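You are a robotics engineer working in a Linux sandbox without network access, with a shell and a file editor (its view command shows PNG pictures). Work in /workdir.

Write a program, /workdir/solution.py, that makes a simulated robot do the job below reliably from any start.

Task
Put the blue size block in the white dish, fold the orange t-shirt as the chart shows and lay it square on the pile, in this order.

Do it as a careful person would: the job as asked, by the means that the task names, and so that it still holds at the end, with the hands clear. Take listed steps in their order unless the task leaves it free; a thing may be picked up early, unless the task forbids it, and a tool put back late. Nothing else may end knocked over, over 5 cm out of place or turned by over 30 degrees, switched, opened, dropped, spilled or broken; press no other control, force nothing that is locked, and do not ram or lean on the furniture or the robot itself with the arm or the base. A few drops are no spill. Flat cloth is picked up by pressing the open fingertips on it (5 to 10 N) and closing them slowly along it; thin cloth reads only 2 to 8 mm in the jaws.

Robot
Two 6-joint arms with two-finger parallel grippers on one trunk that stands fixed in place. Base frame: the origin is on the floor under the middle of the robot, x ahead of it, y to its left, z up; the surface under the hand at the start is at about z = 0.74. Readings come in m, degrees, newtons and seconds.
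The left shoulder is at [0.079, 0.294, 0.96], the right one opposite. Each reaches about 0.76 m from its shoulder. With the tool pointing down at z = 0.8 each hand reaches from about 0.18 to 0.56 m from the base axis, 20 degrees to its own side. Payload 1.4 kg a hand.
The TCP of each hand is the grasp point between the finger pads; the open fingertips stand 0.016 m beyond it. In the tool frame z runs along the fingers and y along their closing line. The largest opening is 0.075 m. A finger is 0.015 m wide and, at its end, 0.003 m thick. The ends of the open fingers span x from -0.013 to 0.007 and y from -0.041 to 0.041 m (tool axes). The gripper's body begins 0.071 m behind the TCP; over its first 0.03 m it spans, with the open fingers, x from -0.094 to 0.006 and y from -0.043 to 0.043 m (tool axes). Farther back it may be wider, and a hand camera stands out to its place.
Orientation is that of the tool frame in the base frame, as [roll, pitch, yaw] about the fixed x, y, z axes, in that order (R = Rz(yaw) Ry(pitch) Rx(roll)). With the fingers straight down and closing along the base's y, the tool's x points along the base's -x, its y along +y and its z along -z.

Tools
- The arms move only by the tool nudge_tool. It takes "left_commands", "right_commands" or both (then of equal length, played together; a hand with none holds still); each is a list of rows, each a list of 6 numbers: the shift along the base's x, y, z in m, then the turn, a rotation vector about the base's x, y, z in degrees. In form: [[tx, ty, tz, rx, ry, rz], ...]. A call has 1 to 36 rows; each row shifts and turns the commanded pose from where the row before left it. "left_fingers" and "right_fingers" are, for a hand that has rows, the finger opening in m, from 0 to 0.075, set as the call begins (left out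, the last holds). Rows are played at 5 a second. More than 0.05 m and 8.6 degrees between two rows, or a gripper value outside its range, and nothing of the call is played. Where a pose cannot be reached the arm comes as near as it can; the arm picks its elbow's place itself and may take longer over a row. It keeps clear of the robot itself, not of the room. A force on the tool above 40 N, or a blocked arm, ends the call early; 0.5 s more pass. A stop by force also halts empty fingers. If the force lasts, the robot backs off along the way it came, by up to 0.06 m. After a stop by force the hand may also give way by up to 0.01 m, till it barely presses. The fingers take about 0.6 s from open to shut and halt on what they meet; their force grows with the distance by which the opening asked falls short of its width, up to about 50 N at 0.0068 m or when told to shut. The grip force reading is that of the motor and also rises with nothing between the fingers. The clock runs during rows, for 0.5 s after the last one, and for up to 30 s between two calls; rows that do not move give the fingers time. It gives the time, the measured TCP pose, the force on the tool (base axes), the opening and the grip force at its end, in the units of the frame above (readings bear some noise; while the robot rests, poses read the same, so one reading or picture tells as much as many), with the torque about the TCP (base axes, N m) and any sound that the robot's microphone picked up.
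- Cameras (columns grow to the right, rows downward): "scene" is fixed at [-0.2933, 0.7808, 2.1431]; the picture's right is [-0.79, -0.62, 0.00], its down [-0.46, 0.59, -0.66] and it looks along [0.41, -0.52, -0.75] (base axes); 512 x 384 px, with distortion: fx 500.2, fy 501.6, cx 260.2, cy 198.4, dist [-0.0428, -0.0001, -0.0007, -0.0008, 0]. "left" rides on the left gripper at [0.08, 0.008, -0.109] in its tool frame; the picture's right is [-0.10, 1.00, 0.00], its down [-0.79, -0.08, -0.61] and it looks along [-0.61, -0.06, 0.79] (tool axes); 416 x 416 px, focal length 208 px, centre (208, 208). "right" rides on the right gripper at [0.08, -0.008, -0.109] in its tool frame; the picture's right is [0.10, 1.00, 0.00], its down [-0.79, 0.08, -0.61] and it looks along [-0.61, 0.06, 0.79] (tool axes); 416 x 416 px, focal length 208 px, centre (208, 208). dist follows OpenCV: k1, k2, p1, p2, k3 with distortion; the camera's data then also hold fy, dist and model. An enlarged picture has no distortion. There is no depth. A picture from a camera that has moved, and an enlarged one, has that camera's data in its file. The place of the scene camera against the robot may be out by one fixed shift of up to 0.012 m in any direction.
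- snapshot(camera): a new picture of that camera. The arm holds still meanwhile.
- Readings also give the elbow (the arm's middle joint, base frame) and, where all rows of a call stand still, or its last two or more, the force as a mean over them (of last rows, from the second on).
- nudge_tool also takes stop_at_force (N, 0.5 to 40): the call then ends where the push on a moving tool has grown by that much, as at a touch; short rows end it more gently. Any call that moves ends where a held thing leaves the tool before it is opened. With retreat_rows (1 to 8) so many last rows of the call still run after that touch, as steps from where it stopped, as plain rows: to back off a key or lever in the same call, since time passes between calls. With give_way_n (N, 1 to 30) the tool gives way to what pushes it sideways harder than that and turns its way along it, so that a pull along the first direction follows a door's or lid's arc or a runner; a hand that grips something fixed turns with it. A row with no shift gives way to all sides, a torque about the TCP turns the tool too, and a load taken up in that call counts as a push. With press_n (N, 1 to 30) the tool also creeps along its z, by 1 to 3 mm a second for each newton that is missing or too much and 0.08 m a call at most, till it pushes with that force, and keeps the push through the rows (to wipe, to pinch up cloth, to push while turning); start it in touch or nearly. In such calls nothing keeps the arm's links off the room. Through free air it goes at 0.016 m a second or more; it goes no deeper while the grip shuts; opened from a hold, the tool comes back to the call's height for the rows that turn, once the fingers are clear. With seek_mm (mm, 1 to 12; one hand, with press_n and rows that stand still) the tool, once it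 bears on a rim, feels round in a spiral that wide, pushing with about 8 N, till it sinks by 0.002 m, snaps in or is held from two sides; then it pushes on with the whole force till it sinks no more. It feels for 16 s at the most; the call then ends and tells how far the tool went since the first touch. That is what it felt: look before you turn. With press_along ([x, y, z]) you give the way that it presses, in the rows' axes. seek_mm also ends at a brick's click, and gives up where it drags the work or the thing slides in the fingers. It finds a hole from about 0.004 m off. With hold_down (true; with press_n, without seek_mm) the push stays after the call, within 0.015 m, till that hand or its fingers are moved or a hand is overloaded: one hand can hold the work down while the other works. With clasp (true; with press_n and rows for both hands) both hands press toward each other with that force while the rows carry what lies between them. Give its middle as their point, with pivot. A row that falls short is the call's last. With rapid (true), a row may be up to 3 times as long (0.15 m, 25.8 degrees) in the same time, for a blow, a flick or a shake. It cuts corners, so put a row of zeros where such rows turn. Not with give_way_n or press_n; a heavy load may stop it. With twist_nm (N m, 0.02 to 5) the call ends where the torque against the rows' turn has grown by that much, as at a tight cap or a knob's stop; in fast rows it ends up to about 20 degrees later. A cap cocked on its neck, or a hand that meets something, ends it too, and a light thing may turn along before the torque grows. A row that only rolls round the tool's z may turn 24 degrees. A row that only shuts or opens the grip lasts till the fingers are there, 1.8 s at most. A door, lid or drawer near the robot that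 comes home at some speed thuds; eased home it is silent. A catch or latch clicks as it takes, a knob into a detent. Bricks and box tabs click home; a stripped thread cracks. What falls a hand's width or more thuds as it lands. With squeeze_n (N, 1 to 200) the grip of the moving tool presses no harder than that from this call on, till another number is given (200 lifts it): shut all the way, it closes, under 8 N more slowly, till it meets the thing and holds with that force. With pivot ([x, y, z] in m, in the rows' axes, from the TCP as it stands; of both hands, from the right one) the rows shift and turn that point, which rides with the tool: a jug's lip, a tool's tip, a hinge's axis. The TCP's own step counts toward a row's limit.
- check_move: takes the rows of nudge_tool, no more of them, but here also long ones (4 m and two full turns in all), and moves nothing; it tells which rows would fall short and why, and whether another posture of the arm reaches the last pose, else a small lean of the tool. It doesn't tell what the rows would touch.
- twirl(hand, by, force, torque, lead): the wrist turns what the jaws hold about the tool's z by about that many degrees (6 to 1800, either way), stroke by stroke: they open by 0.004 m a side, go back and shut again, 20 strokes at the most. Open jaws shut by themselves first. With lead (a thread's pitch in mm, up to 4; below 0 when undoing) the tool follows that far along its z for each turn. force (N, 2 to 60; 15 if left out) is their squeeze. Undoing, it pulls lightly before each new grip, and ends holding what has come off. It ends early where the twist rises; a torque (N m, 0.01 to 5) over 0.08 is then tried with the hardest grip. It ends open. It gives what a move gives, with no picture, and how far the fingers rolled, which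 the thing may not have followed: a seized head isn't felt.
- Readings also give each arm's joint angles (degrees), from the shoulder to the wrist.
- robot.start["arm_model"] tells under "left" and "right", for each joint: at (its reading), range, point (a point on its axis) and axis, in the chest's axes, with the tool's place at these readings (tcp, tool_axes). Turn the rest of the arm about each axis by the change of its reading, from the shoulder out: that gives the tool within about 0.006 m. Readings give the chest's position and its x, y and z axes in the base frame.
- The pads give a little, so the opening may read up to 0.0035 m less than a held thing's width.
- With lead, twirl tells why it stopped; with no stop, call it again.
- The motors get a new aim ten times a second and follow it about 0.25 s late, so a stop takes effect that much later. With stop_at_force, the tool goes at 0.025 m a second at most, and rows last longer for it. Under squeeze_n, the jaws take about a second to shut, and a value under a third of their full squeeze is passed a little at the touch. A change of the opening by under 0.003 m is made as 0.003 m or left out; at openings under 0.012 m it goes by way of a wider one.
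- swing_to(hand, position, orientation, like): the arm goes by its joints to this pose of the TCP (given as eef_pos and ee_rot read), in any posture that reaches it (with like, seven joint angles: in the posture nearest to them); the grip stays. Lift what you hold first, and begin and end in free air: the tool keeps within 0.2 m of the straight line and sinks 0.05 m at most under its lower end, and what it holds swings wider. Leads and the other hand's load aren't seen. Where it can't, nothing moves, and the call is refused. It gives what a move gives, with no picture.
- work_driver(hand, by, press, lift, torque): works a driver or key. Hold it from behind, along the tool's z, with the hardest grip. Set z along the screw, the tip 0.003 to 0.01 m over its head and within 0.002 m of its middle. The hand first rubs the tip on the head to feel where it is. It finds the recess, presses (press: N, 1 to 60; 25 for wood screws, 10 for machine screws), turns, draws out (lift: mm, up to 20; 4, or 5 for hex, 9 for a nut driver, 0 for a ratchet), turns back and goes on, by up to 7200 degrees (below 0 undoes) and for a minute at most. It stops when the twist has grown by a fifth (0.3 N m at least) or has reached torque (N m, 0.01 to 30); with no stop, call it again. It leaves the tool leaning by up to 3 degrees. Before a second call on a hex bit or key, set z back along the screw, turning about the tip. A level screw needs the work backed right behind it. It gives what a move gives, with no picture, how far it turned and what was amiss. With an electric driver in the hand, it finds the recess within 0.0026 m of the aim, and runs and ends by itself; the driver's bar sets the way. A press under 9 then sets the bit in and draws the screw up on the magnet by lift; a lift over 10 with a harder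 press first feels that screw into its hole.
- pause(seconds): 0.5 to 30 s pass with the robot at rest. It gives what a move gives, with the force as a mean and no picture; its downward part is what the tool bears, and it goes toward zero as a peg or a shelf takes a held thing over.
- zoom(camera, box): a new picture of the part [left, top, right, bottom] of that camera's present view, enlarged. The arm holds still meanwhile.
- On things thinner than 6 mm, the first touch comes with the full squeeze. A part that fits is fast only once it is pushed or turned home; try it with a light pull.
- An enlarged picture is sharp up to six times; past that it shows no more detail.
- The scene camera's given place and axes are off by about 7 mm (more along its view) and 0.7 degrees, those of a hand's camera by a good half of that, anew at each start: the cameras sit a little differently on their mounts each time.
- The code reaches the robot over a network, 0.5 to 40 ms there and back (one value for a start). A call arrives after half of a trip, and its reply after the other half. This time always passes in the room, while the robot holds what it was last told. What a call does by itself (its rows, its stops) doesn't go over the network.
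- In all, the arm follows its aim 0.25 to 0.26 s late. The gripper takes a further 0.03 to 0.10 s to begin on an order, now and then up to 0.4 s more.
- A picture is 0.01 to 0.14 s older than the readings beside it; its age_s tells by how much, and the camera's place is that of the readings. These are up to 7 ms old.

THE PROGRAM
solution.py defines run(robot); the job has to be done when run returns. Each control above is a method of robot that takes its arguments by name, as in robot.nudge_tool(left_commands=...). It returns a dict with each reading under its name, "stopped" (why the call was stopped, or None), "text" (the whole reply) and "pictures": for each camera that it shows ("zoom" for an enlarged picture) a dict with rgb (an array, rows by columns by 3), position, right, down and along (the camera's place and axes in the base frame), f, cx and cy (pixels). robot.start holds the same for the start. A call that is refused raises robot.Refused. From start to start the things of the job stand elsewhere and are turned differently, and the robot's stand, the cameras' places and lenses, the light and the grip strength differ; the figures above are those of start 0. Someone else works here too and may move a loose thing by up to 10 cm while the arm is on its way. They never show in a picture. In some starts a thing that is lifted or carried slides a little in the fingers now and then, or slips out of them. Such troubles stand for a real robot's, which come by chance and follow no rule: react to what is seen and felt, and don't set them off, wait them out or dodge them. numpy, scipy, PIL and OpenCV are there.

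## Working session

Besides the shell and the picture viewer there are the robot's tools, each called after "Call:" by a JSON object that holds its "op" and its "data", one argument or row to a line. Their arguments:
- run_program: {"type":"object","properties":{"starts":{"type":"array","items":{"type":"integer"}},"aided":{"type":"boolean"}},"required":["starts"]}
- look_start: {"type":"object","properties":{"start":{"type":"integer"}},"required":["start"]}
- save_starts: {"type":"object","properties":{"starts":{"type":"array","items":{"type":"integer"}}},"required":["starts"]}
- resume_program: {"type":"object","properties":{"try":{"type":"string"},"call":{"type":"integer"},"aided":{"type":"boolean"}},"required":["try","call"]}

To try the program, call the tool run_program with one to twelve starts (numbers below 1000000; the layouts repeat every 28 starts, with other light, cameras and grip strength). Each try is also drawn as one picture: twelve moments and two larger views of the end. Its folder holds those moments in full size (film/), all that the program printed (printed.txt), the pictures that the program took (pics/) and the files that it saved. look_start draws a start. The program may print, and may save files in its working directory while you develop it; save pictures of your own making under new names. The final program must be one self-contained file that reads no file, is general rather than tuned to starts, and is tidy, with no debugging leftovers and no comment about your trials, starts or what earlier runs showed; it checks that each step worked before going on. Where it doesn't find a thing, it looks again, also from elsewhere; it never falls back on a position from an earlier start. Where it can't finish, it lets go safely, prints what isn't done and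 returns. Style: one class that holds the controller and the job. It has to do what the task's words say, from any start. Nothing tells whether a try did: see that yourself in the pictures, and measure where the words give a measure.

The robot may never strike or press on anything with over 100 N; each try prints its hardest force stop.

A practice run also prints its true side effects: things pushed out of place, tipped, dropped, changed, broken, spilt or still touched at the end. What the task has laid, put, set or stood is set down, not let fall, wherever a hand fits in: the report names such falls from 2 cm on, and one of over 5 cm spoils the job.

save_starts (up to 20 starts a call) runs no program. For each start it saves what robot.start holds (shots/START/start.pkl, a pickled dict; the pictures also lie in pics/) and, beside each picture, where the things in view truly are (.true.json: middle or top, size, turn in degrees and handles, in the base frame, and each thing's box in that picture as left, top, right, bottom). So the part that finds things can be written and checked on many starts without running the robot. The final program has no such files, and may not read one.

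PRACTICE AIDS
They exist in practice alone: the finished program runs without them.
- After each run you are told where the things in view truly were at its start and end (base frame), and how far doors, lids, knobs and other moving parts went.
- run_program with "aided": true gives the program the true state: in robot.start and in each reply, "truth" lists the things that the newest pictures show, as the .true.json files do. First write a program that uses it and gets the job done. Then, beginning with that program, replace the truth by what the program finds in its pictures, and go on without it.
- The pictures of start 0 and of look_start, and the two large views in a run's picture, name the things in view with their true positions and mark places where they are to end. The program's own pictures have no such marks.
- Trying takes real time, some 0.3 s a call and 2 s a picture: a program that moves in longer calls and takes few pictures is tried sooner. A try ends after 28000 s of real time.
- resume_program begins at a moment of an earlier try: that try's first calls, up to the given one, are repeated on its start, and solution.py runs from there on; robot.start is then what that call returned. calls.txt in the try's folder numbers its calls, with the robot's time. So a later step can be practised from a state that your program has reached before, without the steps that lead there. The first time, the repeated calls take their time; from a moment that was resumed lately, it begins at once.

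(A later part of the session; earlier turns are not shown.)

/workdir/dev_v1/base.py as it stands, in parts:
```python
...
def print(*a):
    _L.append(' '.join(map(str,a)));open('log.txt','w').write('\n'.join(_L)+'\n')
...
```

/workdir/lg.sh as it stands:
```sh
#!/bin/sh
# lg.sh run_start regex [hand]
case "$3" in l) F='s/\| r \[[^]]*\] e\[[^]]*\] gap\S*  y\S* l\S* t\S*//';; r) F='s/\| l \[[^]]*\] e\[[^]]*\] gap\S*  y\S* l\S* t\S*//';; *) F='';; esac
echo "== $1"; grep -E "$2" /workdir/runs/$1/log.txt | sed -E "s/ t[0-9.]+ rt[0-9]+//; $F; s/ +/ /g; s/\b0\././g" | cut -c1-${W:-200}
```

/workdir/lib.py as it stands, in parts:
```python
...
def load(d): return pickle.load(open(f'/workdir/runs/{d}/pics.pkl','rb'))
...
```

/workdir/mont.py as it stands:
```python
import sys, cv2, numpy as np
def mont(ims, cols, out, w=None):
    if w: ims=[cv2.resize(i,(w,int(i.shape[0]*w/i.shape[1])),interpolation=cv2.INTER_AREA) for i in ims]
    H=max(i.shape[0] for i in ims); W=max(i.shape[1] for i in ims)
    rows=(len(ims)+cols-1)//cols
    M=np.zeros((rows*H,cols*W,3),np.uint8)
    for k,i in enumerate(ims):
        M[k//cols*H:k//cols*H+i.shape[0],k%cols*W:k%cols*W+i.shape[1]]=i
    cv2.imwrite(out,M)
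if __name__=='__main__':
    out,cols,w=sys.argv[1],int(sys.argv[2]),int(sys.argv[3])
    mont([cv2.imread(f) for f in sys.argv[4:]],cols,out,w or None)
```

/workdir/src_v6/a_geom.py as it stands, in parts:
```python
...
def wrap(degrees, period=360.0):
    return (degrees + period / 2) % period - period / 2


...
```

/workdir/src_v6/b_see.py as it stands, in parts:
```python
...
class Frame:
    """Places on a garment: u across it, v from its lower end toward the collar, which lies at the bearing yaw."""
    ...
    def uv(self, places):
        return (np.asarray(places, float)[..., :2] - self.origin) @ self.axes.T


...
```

View /workdir/v/a.png

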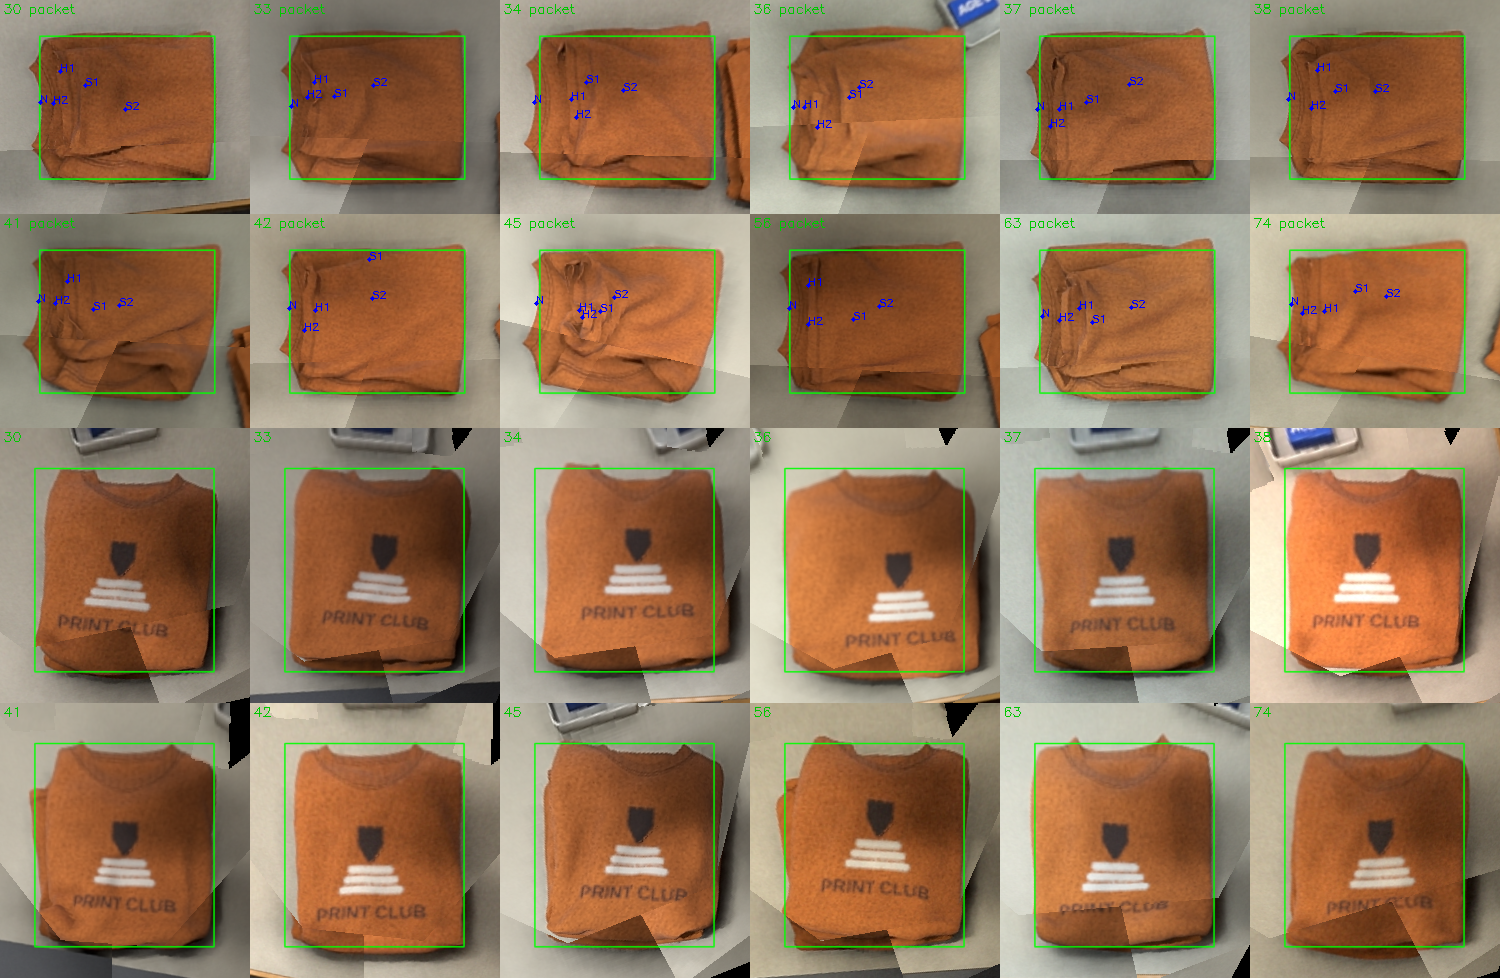

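```bash
cd /workdir && cat > ph.py <<'EOF'
"""ph.py run_start..: history of the pile's and dish's true place"""
from lib import *
for d in sys.argv[1:]:
    ST=pickle.load(open(f'runs/{d}/states.pkl','rb'));last=None;o=[]
    for n in sorted(ST):
        T=ST[n]['truth'];c=tuple(tuple(T[k]['centre'][:2])+(T[k]['yaw'],) for k in('pile','white dish_top') if k in T)
        if last is None or len(c)!=len(last) or np.abs((np.array(c)-last)/[.003,.003,2]).max()>1: o.append(f"#{n} {ST[n]['state']['tag']} {c}");last=c
    st=ST[max(ST)]['state'];p=T['pile'];F=Frame(p['centre'][:2],wrap(p['yaw']+90,180))
    print(d,'hem_y',round(st['hem_y'],3),'edge',round(st['edge'],3),'pile err',(F.uv(st['pile'][1])*1000).round(),round(st['pile'][2]-F.yaw,1),*o[1:])
EOF
python3 ph.py $(for s in 56 74 36 34 45 33 30 37 38 41 42 63; do echo 033_start$s; done) | cut -c5-330; W=140 ./lg.sh 033_start74 "PINCH one|TIPS"; W=140 ./lg.sh 033_start36 "PINCH (one|strip|packet)|TIPS|^END"; python3 t8.py v/a.png 0.0009 8 033_start74:one:right 033_start36:one:right 033_start36:stripL:left 033_start45:stripR:right 033_start41:stripR:right 033_start34:stripR:right 033_start34:packetL:left 033_start34:packetR:right 033_start36:packetL:left 033_start36:packetR:right 033_start45:packetL:left  033_start45:packetR:right
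```

```text
== 033_start74
TIPS flat [.515 .105] 85.7 [-.169 -.004] [-.253 .34 ]
PINCH one [.054 .007] l 3.7 y18 l33 t0 F3 r .0 y69 l39 t-22 F12
PINCH one [.057 .007] l 4.3 y19 l34 t0 F15 r .0 y67 l39 t-21 F4
PINCH one [.06 .007] l 3.4 y19 l36 t0 F5 r .0 y69 l41 t-24 F5
PINCH one [.063 .007] l 5.0 y18 l35 t0 F7 r 1.2 y19 l52 t6 F6
PINCH one [.066 .007] l 5.0 y18 l34 t0 F9 r 1.9 y22 l52 t7 F12
TIPS one [.451 .125] 92.9 [.161 . ] [.23 .369]
== 033_start36
TIPS flat [ .479 -.045] 89.2 [-.159 -.003] [-.26 .355]
PINCH one [.054 .007] l 2.2 y5 l30 t-1 F3 r .0 y28 l27 t-0 F1
PINCH one [.057 .007] l 2.5 y5 l29 t-0 F2 r .0 y28 l26 t0 F5
PINCH one [.06 .007] l 2.7 y4 l30 t-1 F4 r 4.0 y28 l26 t1 F2
TIPS one [ .409 -.018] 84.9 [ .17 -.001] [.224 .385]
PINCH strip [.048 .009] l .0 y-11 l13 t1 F1
PINCH strip [.051 .009] l .0 y-11 l14 t1 F4
PINCH strip [.054 .009] l .0 y-10 l13 t2 F2
PINCH strip [.057 .009] l 3.2 y-11 l10 t3 F14
PINCH strip [.048 .009] r 3.5 y-4 l16 t6 F3
END [ .416 -.017] 84.3 .482 [ .044 -.091]
PINCH packet [.056 .009] l 4.5 y-21 l16 t8 F4
PINCH packet [.056 .009] r 8.0 y-4 l12 t11 F4
END [ .405 -.004] 84.4 .254 [ .084 -.092]Traceback (most recent call last):
  File "/workdir/ph.py", line 6, in <module>
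    T=ST[n]['truth'];c=tuple(tuple(T[k]['centre'][:2])+(T[k]['yaw'],) for k in('pile','white dish_top') if k in T)
                       ~~~~~^^^^^^^^^^^^^^^^^^^^^^^^^^^^^^^^^^^^^^^^^^^^^^^^^^^^^^^^^^^^^^^^^^^^^^^^^^^^^^^^^^^^^^
  File "/workdir/ph.py", line 6, in <genexpr>
    T=ST[n]['truth'];c=tuple(tuple(T[k]['centre'][:2])+(T[k]['yaw'],) for k in('pile','white dish_top') if k in T)
                                   ~~~~^^^^^^^^^^
KeyError: 'centre'
```

View /workdir/v/a.png

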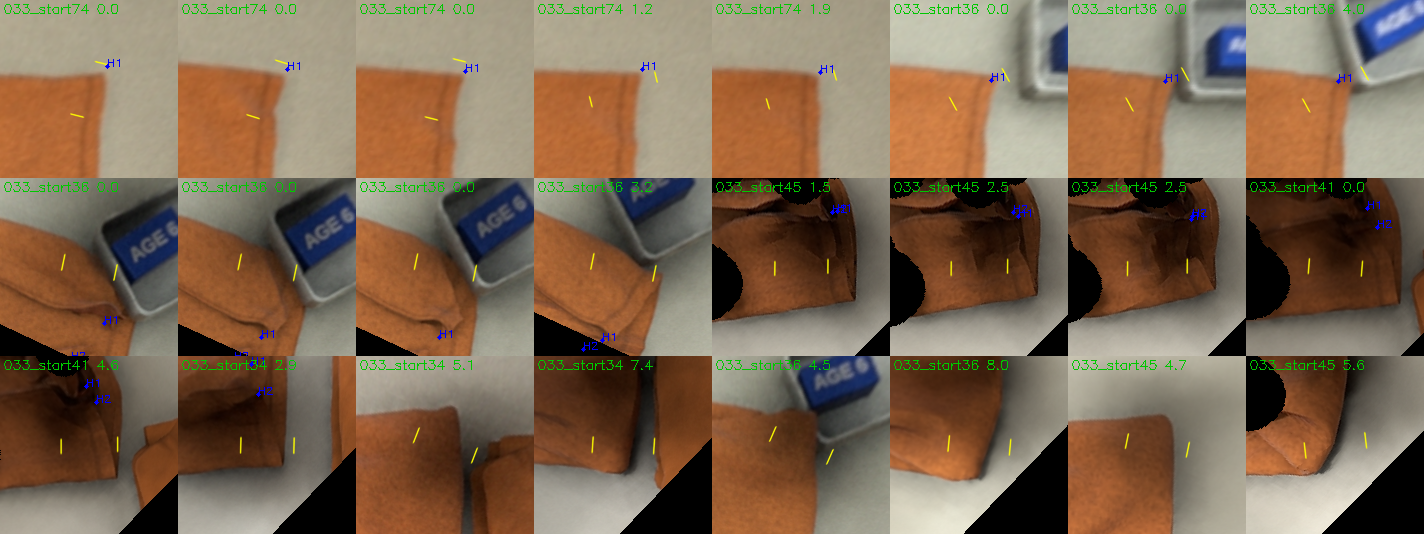

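```bash
cd /workdir && wc -l src/*.py && cat ph.py
```

```text
  256 src/a_geom.py
  119 src/b_see.py
  175 src/b_things.py
  256 src/c_ctrl.py
  153 src/d_job.py
  302 src/e_cloth.py
    4 src/z_run.py
 1265 total
"""ph.py run_start..: history of the pile's and dish's true place"""
from lib import *
for d in sys.argv[1:]:
    ST=pickle.load(open(f'runs/{d}/states.pkl','rb'));last=None;o=[]
    for n in sorted(ST):
        T=ST[n]['truth'];c=tuple(tuple(T[k]['centre'][:2])+(T[k]['yaw'],) for k in('pile','white dish_top') if k in T)
        if last is None or len(c)!=len(last) or np.abs((np.array(c)-last)/[.003,.003,2]).max()>1: o.append(f"#{n} {ST[n]['state']['tag']} {c}");last=c
    st=ST[max(ST)]['state'];p=T['pile'];F=Frame(p['centre'][:2],wrap(p['yaw']+90,180))
    print(d,'hem_y',round(st['hem_y'],3),'edge',round(st['edge'],3),'pile err',(F.uv(st['pile'][1])*1000).round(),round(st['pile'][2]-F.yaw,1),*o[1:])
```

```bash
cd /workdir && cat src/e_cloth.py
```

```text
    def carry(self, *legs, rest=0):
        """A move of hands that hold cloth, and must still hold it afterwards."""
        stopped = self.move(*legs, rest=rest)
        if not self.holds(*[hand for hand in HANDS if self.opening[hand] == 0]):
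            raise Trouble("the shirt slipped out of the fingers")
        if stopped:
            raise Trouble(f"a move with the shirt was stopped: {stopped}")

    def take(self, find_spots, opening, depth=0.007, thickness=(0.0012, 0.02)):
        """Pinch the cloth at the spots that a look finds, till each hand holds this much of it. Returns the tools' axes."""
        for attempt in range(8):
            spots = find_spots()
            tools = self.pinch(spots, opening, depth)
            gaps = [self.gap(hand) for hand in spots]
            least, most = thickness[0] if attempt < 2 else 0.0012, thickness[1] + 0.00007 * attempt
            if least < min(gaps) and max(gaps) < most:
                return tools
            self.lift_off(spots, opening)
            opening += 0.003 if max(gaps) < most else -0.003
        raise Trouble("the shirt could not be pinched")

    # ------------------------------------------------------------ spreading

    def cuff_in(self, pictures):
        return find_cuff(find_cloth(pictures, self.pile))

    def sleeve_spot(self):
        def look(cuff):
            return [self.look_at("left", at((max(cuff.origin[0], 0.2), cuff.origin[1]), 0), cuff.yaw, -10, 0.3)]

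        self.cuff = self.track("sleeve", self.cuff_in, look, self.cuff)
        return {"left": (self.cuff.place([-0.026, 0.03]), pointing(self.cuff.yaw))}

    def draw_out(self, first):
        """Hang the shirt from the left hand, which rises by way of a first point, and draw it out on the table."""
        def left(dy, height):
            return {"left": (at((max(0.38, self.edge + 0.14), self.hem_y + dy), height), pointing(0))}, 0.25

        self.carry(({"left": (first, pointing(0)), "right": PARKED["right"]}, 0.25), left(0, 0.535), left(-0.1, 0.595), rest=5)
        self.carry(left(-0.03, 0.535), left(0.09, 0.5), left(0.2, 0.45), left(0.34, 0.35), left(0.56, 0.185))

    def hem_spot(self):
        """The corner that trails farthest from the left hand; where it lies tucked in, the shirt is drawn out anew."""
        sleeve = self.aim["left"][0]
        for least in (0.45, 0.445, 0.435, 0.3):
            cloth = find_cloth(self.look_around(Frame(sleeve[:2] + [-0.05, -0.45], 0)), self.pile)
            tip = find_tip(cloth, -92) if cloth.any() else sleeve[:2]
            way = sleeve[:2] - tip
            if np.linalg.norm(way) > least:
                return {"right": (tip + 0.009 * unit(way), pointing(bearing(way)))}
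            self.draw_out(sleeve + [0, -0.24, 0.28])
        raise Trouble("the shirt's hem was not found")

    def shake_out(self):
        """Take the shirt by a sleeve, draw it out, and take the hem corner that trails."""
        self.park("right")
        self.take(self.sleeve_spot, 0.035)
        self.draw_out(at(self.aim["left"][0], 0.135))
        self.take(self.hem_spot, 0.048, thickness=(0.0022, 0.02))

    def lay_out(self):
        """Hang the shirt between the sleeve and the hem corner, and lay it down doubled along that diagonal."""
        def both(place, yaw, span, height):
            return {"right": (at(place, height), pointing(50)),
                    "left": (at(place + span * heading(yaw), height), pointing(yaw - 70))}

        end = np.array([np.interp(self.edge, (0.17, 0.27), (0.34, 0.395)),
                        self.hem_y + np.interp(self.hem_y, (0.07, 0.13), (0.055, 0.015))])
        start = np.array([max(end[0] - 0.14, 0.2), end[1] + 0.15])
        self.carry((both(np.array([0.33, end[1] + 0.02]), 88, 0.42, 0.265), 0.25),
                   (both(np.array([0.28, end[1] + 0.04]), 88, 0.545, 0.4), 0.2))
        span = np.linalg.norm(self.true_pose("left")[0] - self.true_pose("right")[0]) - 0.005
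        self.carry((both(start, 88, span, 0.4), 0.2), (both(start, 88, span, 0.335), 0.15), rest=1)
        self.carry(*[(both(start + share * (end - start), 88 - 40 * share, span, height), 0.25)
                     for share, height in ((0.2, 0.285), (0.5, 0.205), (0.8, 0.095), (1, 0.02))])
        self.lift_off(["left"], WIDE, height=0.12)

    def flap_spot(self):
        guess = Frame(self.aim["right"][0][:2] + [-0.013, 0.315], 0)
        corner = find_flap_corner(self.look(left=(at(guess.origin + [0.01, 0], 0.13), pointing(0))), guess)
        return {"left": (corner.place([0.016, 0.019]), pointing(-42))}

    def open_flap(self):
        """Take the hem corner that lies folded over the diagonal, turn it over, and draw the shirt flat by both corners."""
        near, near_tool = self.aim["right"]
        tools = dict(self.take(self.flap_spot, 0.026, depth=0.003, thickness=(0.0012, 0.00315)), right=near_tool)
        x = min(0.49, self.edge + 0.29)
        self.shirt = Frame((x, self.hem_y - 0.015), bearing([near[0] + 0.14 - x, 0.4]))
        corners = {"left": self.shirt.place([0.132, 0.043]), "right": self.shirt.place([-0.148, 0.022])}
        starts = {hand: self.aim[hand][0][:2] for hand in HANDS}

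        def both(share, height, drawn):
            goals = {"left": corners["left"] + [0, 0.05 * (1 - drawn)], "right": corners["right"]}
            shares = {"left": share, "right": drawn}
            return {hand: (at(starts[hand] + shares[hand] * (goals[hand] - starts[hand]), height if hand == "left" else 0.015),
                           tools[hand]) for hand in HANDS}, 0.15

        self.carry(both(0.08, 0.06, 0), both(0.45, 0.11, 0), both(0.8, 0.07, 0), both(1, 0.03, 0.2), both(1, 0.014, 1))
        self.lift_off(HANDS, 0.04, dict.fromkeys(HANDS, -0.03 * self.shirt.axes[1]), height=0.12)

    def look_at_shirt(self, middle):
        """The cells that the shirt covers; its middle is expected at this (u, v)."""
        for shift in (0.0, 0.08):
            cloth = self.overview(*self.shirt.place(middle) + shift)
            if area(cloth) > 0.03:
                return cloth
        raise Trouble("the shirt was not seen where it was laid")

    def smooth(self):
        """Stroke the pleats out toward the hem, till the shirt covers as much as its pattern."""
        for strokes in range(3):
            cloth = self.look_at_shirt([0, 0.24])
            if area(cloth) < 0.1:
                raise Trouble("the shirt does not lie spread")
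            self.shirt = fit_pattern(WORK_PLACE.outline(cloth)[::2], self.shirt)
            if strokes and area(cloth) > 0.155:
                return
            self.wipe((-0.03, 0.27), [(0.0, 0.09), (0.05, -0.03)], [(-0.09, 0.08), (-0.19, -0.03)])

    def spread(self):
        """Spread the shirt face down, with its hem toward the pile."""
        self.shake_out()
        self.lay_out()
        self.open_flap()
        self.smooth()

    # ------------------------------------------------------------ folding

    def take_side(self, side):
        """Pinch hem corner and sleeve tip on the near (-1) or far (1) side. Returns their (u, v) and the tools' axes."""
        tips = {}

        def find_spots():
            cloth = self.look_at_shirt([0.01 + 0.02 * side, 0.24])
            outline = WORK_PLACE.outline(cloth)[::2]
            self.shirt = fit_pattern(outline[self.shirt.uv(outline)[:, 0] > (-0.06 if side > 0 else -1)], self.shirt)
            uv = self.shirt.uv(WORK_PLACE.places[cloth])
            hem, sleeve = uv[uv[:, 1] < 0.1], uv[uv[:, 1] > 0.2]
            if min(len(hem), len(sleeve)) == 0 or side > 0 and uv[:, 0].min() < -0.18:
                raise Trouble("the shirt does not lie ready for folding its side in")
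            tips.update(right=hem[(hem @ [side, -0.7]).argmax()], left=sleeve[(sleeve @ [side, 0.2]).argmax()])
            if side > 0:
                spots = {"right": self.shirt.place(tips["right"] + [-0.011, 0.012]),
                         "left": self.shirt.place(tips["left"] + [-0.011, -0.007])}
                return {hand: (spots[hand], pointing(outward(hand, spots[hand]), 25)) for hand in HANDS}
            tips["left"][0] += max(max(self.edge + 0.016, NEAREST - 0.015) - self.shirt.place(tips["left"])[0], 0)
            spots = {"right": self.shirt.place(tips["right"] + [0.013, 0.014]), "left": self.shirt.place(tips["left"] + [0.015, 0])}
            return {hand: (spots[hand], pointing(self.shirt.yaw - 90 - 90 * SIDE[hand])) for hand in HANDS}

        return tips, self.take(find_spots, 0.054 if side > 0 else 0.044)

    def turn_side_over(self, side, lands, tools):
        """Swing the held side over, to these (u, v), and let go."""
        starts = {hand: self.shirt.uv(self.aim[hand][0]) for hand in HANDS}

        def swung(hand, share):
            way = lands[hand] - starts[hand]
            height = 0.002 + 0.012 * share + 0.35 * abs(way[0]) * np.sin(np.pi * share)
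            lean = 35 * share if hand == "left" and side < 0 else 0
            return (at(self.shirt.place(starts[hand] + way * (1 - np.cos(np.pi * share)) / 2), height),
                    leaning(self.shirt.yaw + 90, lean) @ tools[hand])

        self.carry(*[({hand: swung(hand, share) for hand in HANDS}, 0.2) for share in np.arange(1, 7) / 6])
        self.lift_off(HANDS, 0.03, {"right": -side * 0.025 * self.shirt.axes[0]})

    def fold_near_side(self):
        """Draw the shirt within reach of both hands by its near side, and fold that in."""
        tips, tools = self.take_side(-1)
        hem_u, hem_v = np.clip(tips["right"], (-0.175, -0.01), (-0.14, 0.05)) + [0.028, 0.014]
        sleeve_u, sleeve_v = np.clip(tips["left"], (-0.26, 0.33), (-0.19, 0.38)) + [0.016, 0]
        self.shirt = Frame((0.415 - 0.13 * self.hem_y, self.hem_y + 0.003), 86 - 10 * self.hem_y)
        grips = {"right": (hem_u, hem_v), "left": (sleeve_u, sleeve_v)}
        self.carry(({hand: (at(self.aim[hand][0], 0.014), tools[hand]) for hand in HANDS}, 0.1),
                   ({hand: (at(self.shirt.place(grips[hand]), 0.014), tools[hand]) for hand in HANDS}, 0.15))
        self.turn_side_over(-1, {"right": (-0.17 - hem_u, hem_v), "left": (-0.234 - sleeve_u, sleeve_v - 0.008)}, tools)

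    def fold_far_side(self):
        """Fold the far side in, so far that the shirt gets as wide as the pile, and a little narrower at the hem."""
        self.wipe((0.01, 0.24), [(0.085, 0.075), (0.19, -0.03)])
        tips, tools = self.take_side(1)
        (hem_u, hem_v), (sleeve_u, sleeve_v) = tips["right"], tips["left"]
        slack = np.interp(self.gap("right"), (0.0018, 0.0024), (0.03, 0))       # of a corner that is held by its very tip
        self.turn_side_over(1, {"right": (min(0.218 - hem_u, hem_u - 0.08) - slack, hem_v + 0.025),
                                "left": (0.296 - sleeve_u, sleeve_v - 0.007)}, tools)

    def corner_spot(self, hand, axes, height, inset):
        """Where a hand pinches its corner of the folded shirt's lower end."""
        side = SIDE[hand]
        place = self.shirt.place([0.055 * side, 0.035])
        picture = self.look_at(hand, at(place, 0), -20 if hand == "left" else 40, self.lean_for(hand, place) - 8, 0.28)
        u, v = self.shirt.uv(WORK_PLACE.places[find_cloth([picture], self.pile, height)]).T
        across = 0.055
        for _ in range(2):
            end = np.clip(np.median(extent(v, side * u, across + np.array([-0.006, 0, 0.006]))[0]), -0.07, 0.03)
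            across = np.clip(np.median(extent(side * u, v, end + np.array([0.03, 0.04, 0.05]))[1]) - 0.022, 0.04, 0.09)
        return {hand: (self.shirt.place([side * across, end + inset]), axes)}

    def take_end(self, expected, left_yaw, tilt, opening, height, thickness):
        """Take the folded shirt by the corners of its lower end. Returns its length, the hands' (u, v) and axes."""
        self.shirt, width, length = fit_band(WORK_PLACE.places[self.look_at_shirt([0.01, 0.08 + expected / 3])], self.shirt.yaw)
        if abs(length - expected) > 0.06 or abs(width - PILE[1]) > 0.06:
            raise Trouble(f"the shirt measures {width:.2f} by {length:.2f} m after folding")
        yaw = self.shirt.yaw

        def take_corner(hand, axes):
            return self.take(lambda: self.corner_spot(hand, leaning(yaw, tilt) @ axes, height, 0.039 - opening / 2),
                             opening, 0.009, (thickness, 0.02))

        tools = take_corner("left", pointing(yaw - 90 + left_yaw))
        self.carry(({"left": (at(self.aim["left"][0], 0.016), leaning(yaw, -50) @ tools["left"])}, 0.1))
        tools.update(take_corner("right", pointing(yaw - 88, 15)))
        tools = {"left": leaning(yaw, -33) @ tools["left"], "right": leaning(yaw, 15) @ tools["right"]}
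        return length, {hand: self.shirt.uv(self.aim[hand][0])[0] + 0.002 * SIDE[hand] for hand in HANDS}, tools

    def fold_in_half(self):
        """Lift the hem, draw the shirt toward the pile by it, and lay it up to the collar."""
        length, across, tools = self.take_end(LENGTH, -5, 4, 0.048, 0.008, 0.00265)
        strip = self.shirt

        def both(v, height):
            return {hand: (at(strip.place([across[hand], v]), height), tools[hand]) for hand in HANDS}, 0.15

        crease = max(self.hem_y - 0.035, 0.0) - strip.origin[1]
        self.carry(both(0.01, 0.08), both(0.02, 0.18), both(crease - 0.085, 0.225), rest=1)
        nearer = crease + 0.244 - self.collar_of(strip, crease + 0.244)
        crease, way = crease - nearer, length - 0.3 - nearer
        self.carry(both(crease - 0.01, 0.19), both(crease + 0.45 * way, 0.145), both(crease + 0.8 * way, 0.075),
                   both(crease + way, 0.028))
        self.lift_off(HANDS, 0.02, dict.fromkeys(HANDS, 0.05 * strip.axes[1]))
        self.shirt = Frame(strip.place([0, crease]), strip.yaw)

    def collar_of(self, strip, expected):
        """How far along the strip its collar ends: as the right hand sees it, unless the hanging part hides it."""
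        u, v = strip.uv(WORK_PLACE.places[find_cloth([self.snap("right")], self.pile, 0.008)]).T
        seen = v[np.abs(u) < 0.08].max(initial=-1)
        return seen if -0.045 < seen - expected < 0.025 else expected

    def look_at_pile(self):
        self.park("left")
        return [self.look(right=(at(self.pile.origin + shift, 0.29), pointing(yaw)))[0]
                for shift, yaw in (((0.0, 0.0), 0), ((-0.1, 0.08), 0), ((-0.06, -0.08), 15))]

    def stack(self):
        """Lift the folded shirt by its crease, turn it, and lay it face up on the pile, collar first."""
        self.find_pile_in(self.look_at_pile())
        length, across, tools = self.take_end(LENGTH / 2, -15, 9, 0.056, 0.012, 0.0038)
        packet, goal = self.shirt, Frame(self.pile.place([0.002, 0.014 - length / 2]), self.pile.yaw)
        last = {"left": pointing(goal.yaw + 50), "right": pointing(goal.yaw + 80, 25)}

        def both(v, height):
            return {hand: (at(packet.place([across[hand], v]), height), tools[hand]) for hand in HANDS}, 0.15

        def turned(share):
            middle = packet.origin * (1 - share) + goal.place([0, 0.29]) * share
            line = heading((packet.yaw - 90) * (1 - share) + (goal.yaw + 90) * share)
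            return {hand: (at(middle + across[hand] * line, 0.29), self.between((middle, tools[hand]), (middle, last[hand]), share)[1])
                    for hand in HANDS}, 0.15

        def over_pile(v, height):
            return {hand: (at(goal.place([-across[hand], v]), height), last[hand]) for hand in HANDS}, 0.1

        self.carry(both(0.02, 0.085), both(0.025, 0.185), both(0.0, 0.29))
        self.carry(*[turned(share) for share in (0.25, 0.5, 0.75, 1)], rest=3)
        self.carry(over_pile(0.275, 0.24), over_pile(0.21, 0.2), over_pile(0.155, 0.155), over_pile(0.1, 0.1),
                   over_pile(0.053, 0.066))
        self.lift_off(HANDS, 0.02, dict.fromkeys(HANDS, -0.04 * goal.axes[1]))

    def check_pile(self):
        """The shirt must show its print on top of the pile, and not hang over."""
        grid = around(self.pile.origin, 0.2)
        orange = largest_patch(layers(self.look_at_pile(), grid, 0.05, orangeness).min(0).filled(0) > 0.5)
        beyond = (np.abs(self.pile.uv(grid.places)) - PILE[1::-1] / 2).max(-1)
        if beyond[orange].max(initial=0) > 0.025 or not 0.5 < orange[beyond < -0.03].mean() < 0.97:
            raise Trouble("the shirt does not lie square and face up on the pile")

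    # ------------------------------------------------------------ the whole job

    def let_go(self):
        """Set what is held down where it was taken, and take the hands away."""
        self.take_up_readings()
        held = {hand: self.taken[hand] for hand in HANDS if self.opening[hand] == 0}
        for rise, speed in ((0.07, 0.2), (0.008, 0.06)):
            self.move(({hand: (place + rise * UP, axes) for hand, (place, axes) in held.items()}, speed))
        self.lift_off(HANDS, WIDE)
        self.park(*HANDS)

    def work(self):
        undone = ["put the block in the dish", "fold the shirt", "lay it on the pile"]
        try:
            pictures = self.take_stock()
            self.move_block(pictures)
            undone.pop(0)
            self.cuff = self.search("sleeve", self.cuff_in, pictures)
            for step in (self.spread, self.fold_near_side, self.fold_far_side, self.fold_in_half):
                step()
            undone.pop(0)
            self.stack()
            self.check_pile()
        except (Trouble, self.robot.Refused) as trouble:
            print(f"Not done: {', '.join(undone)} ({trouble}).")
            self.let_go()
```

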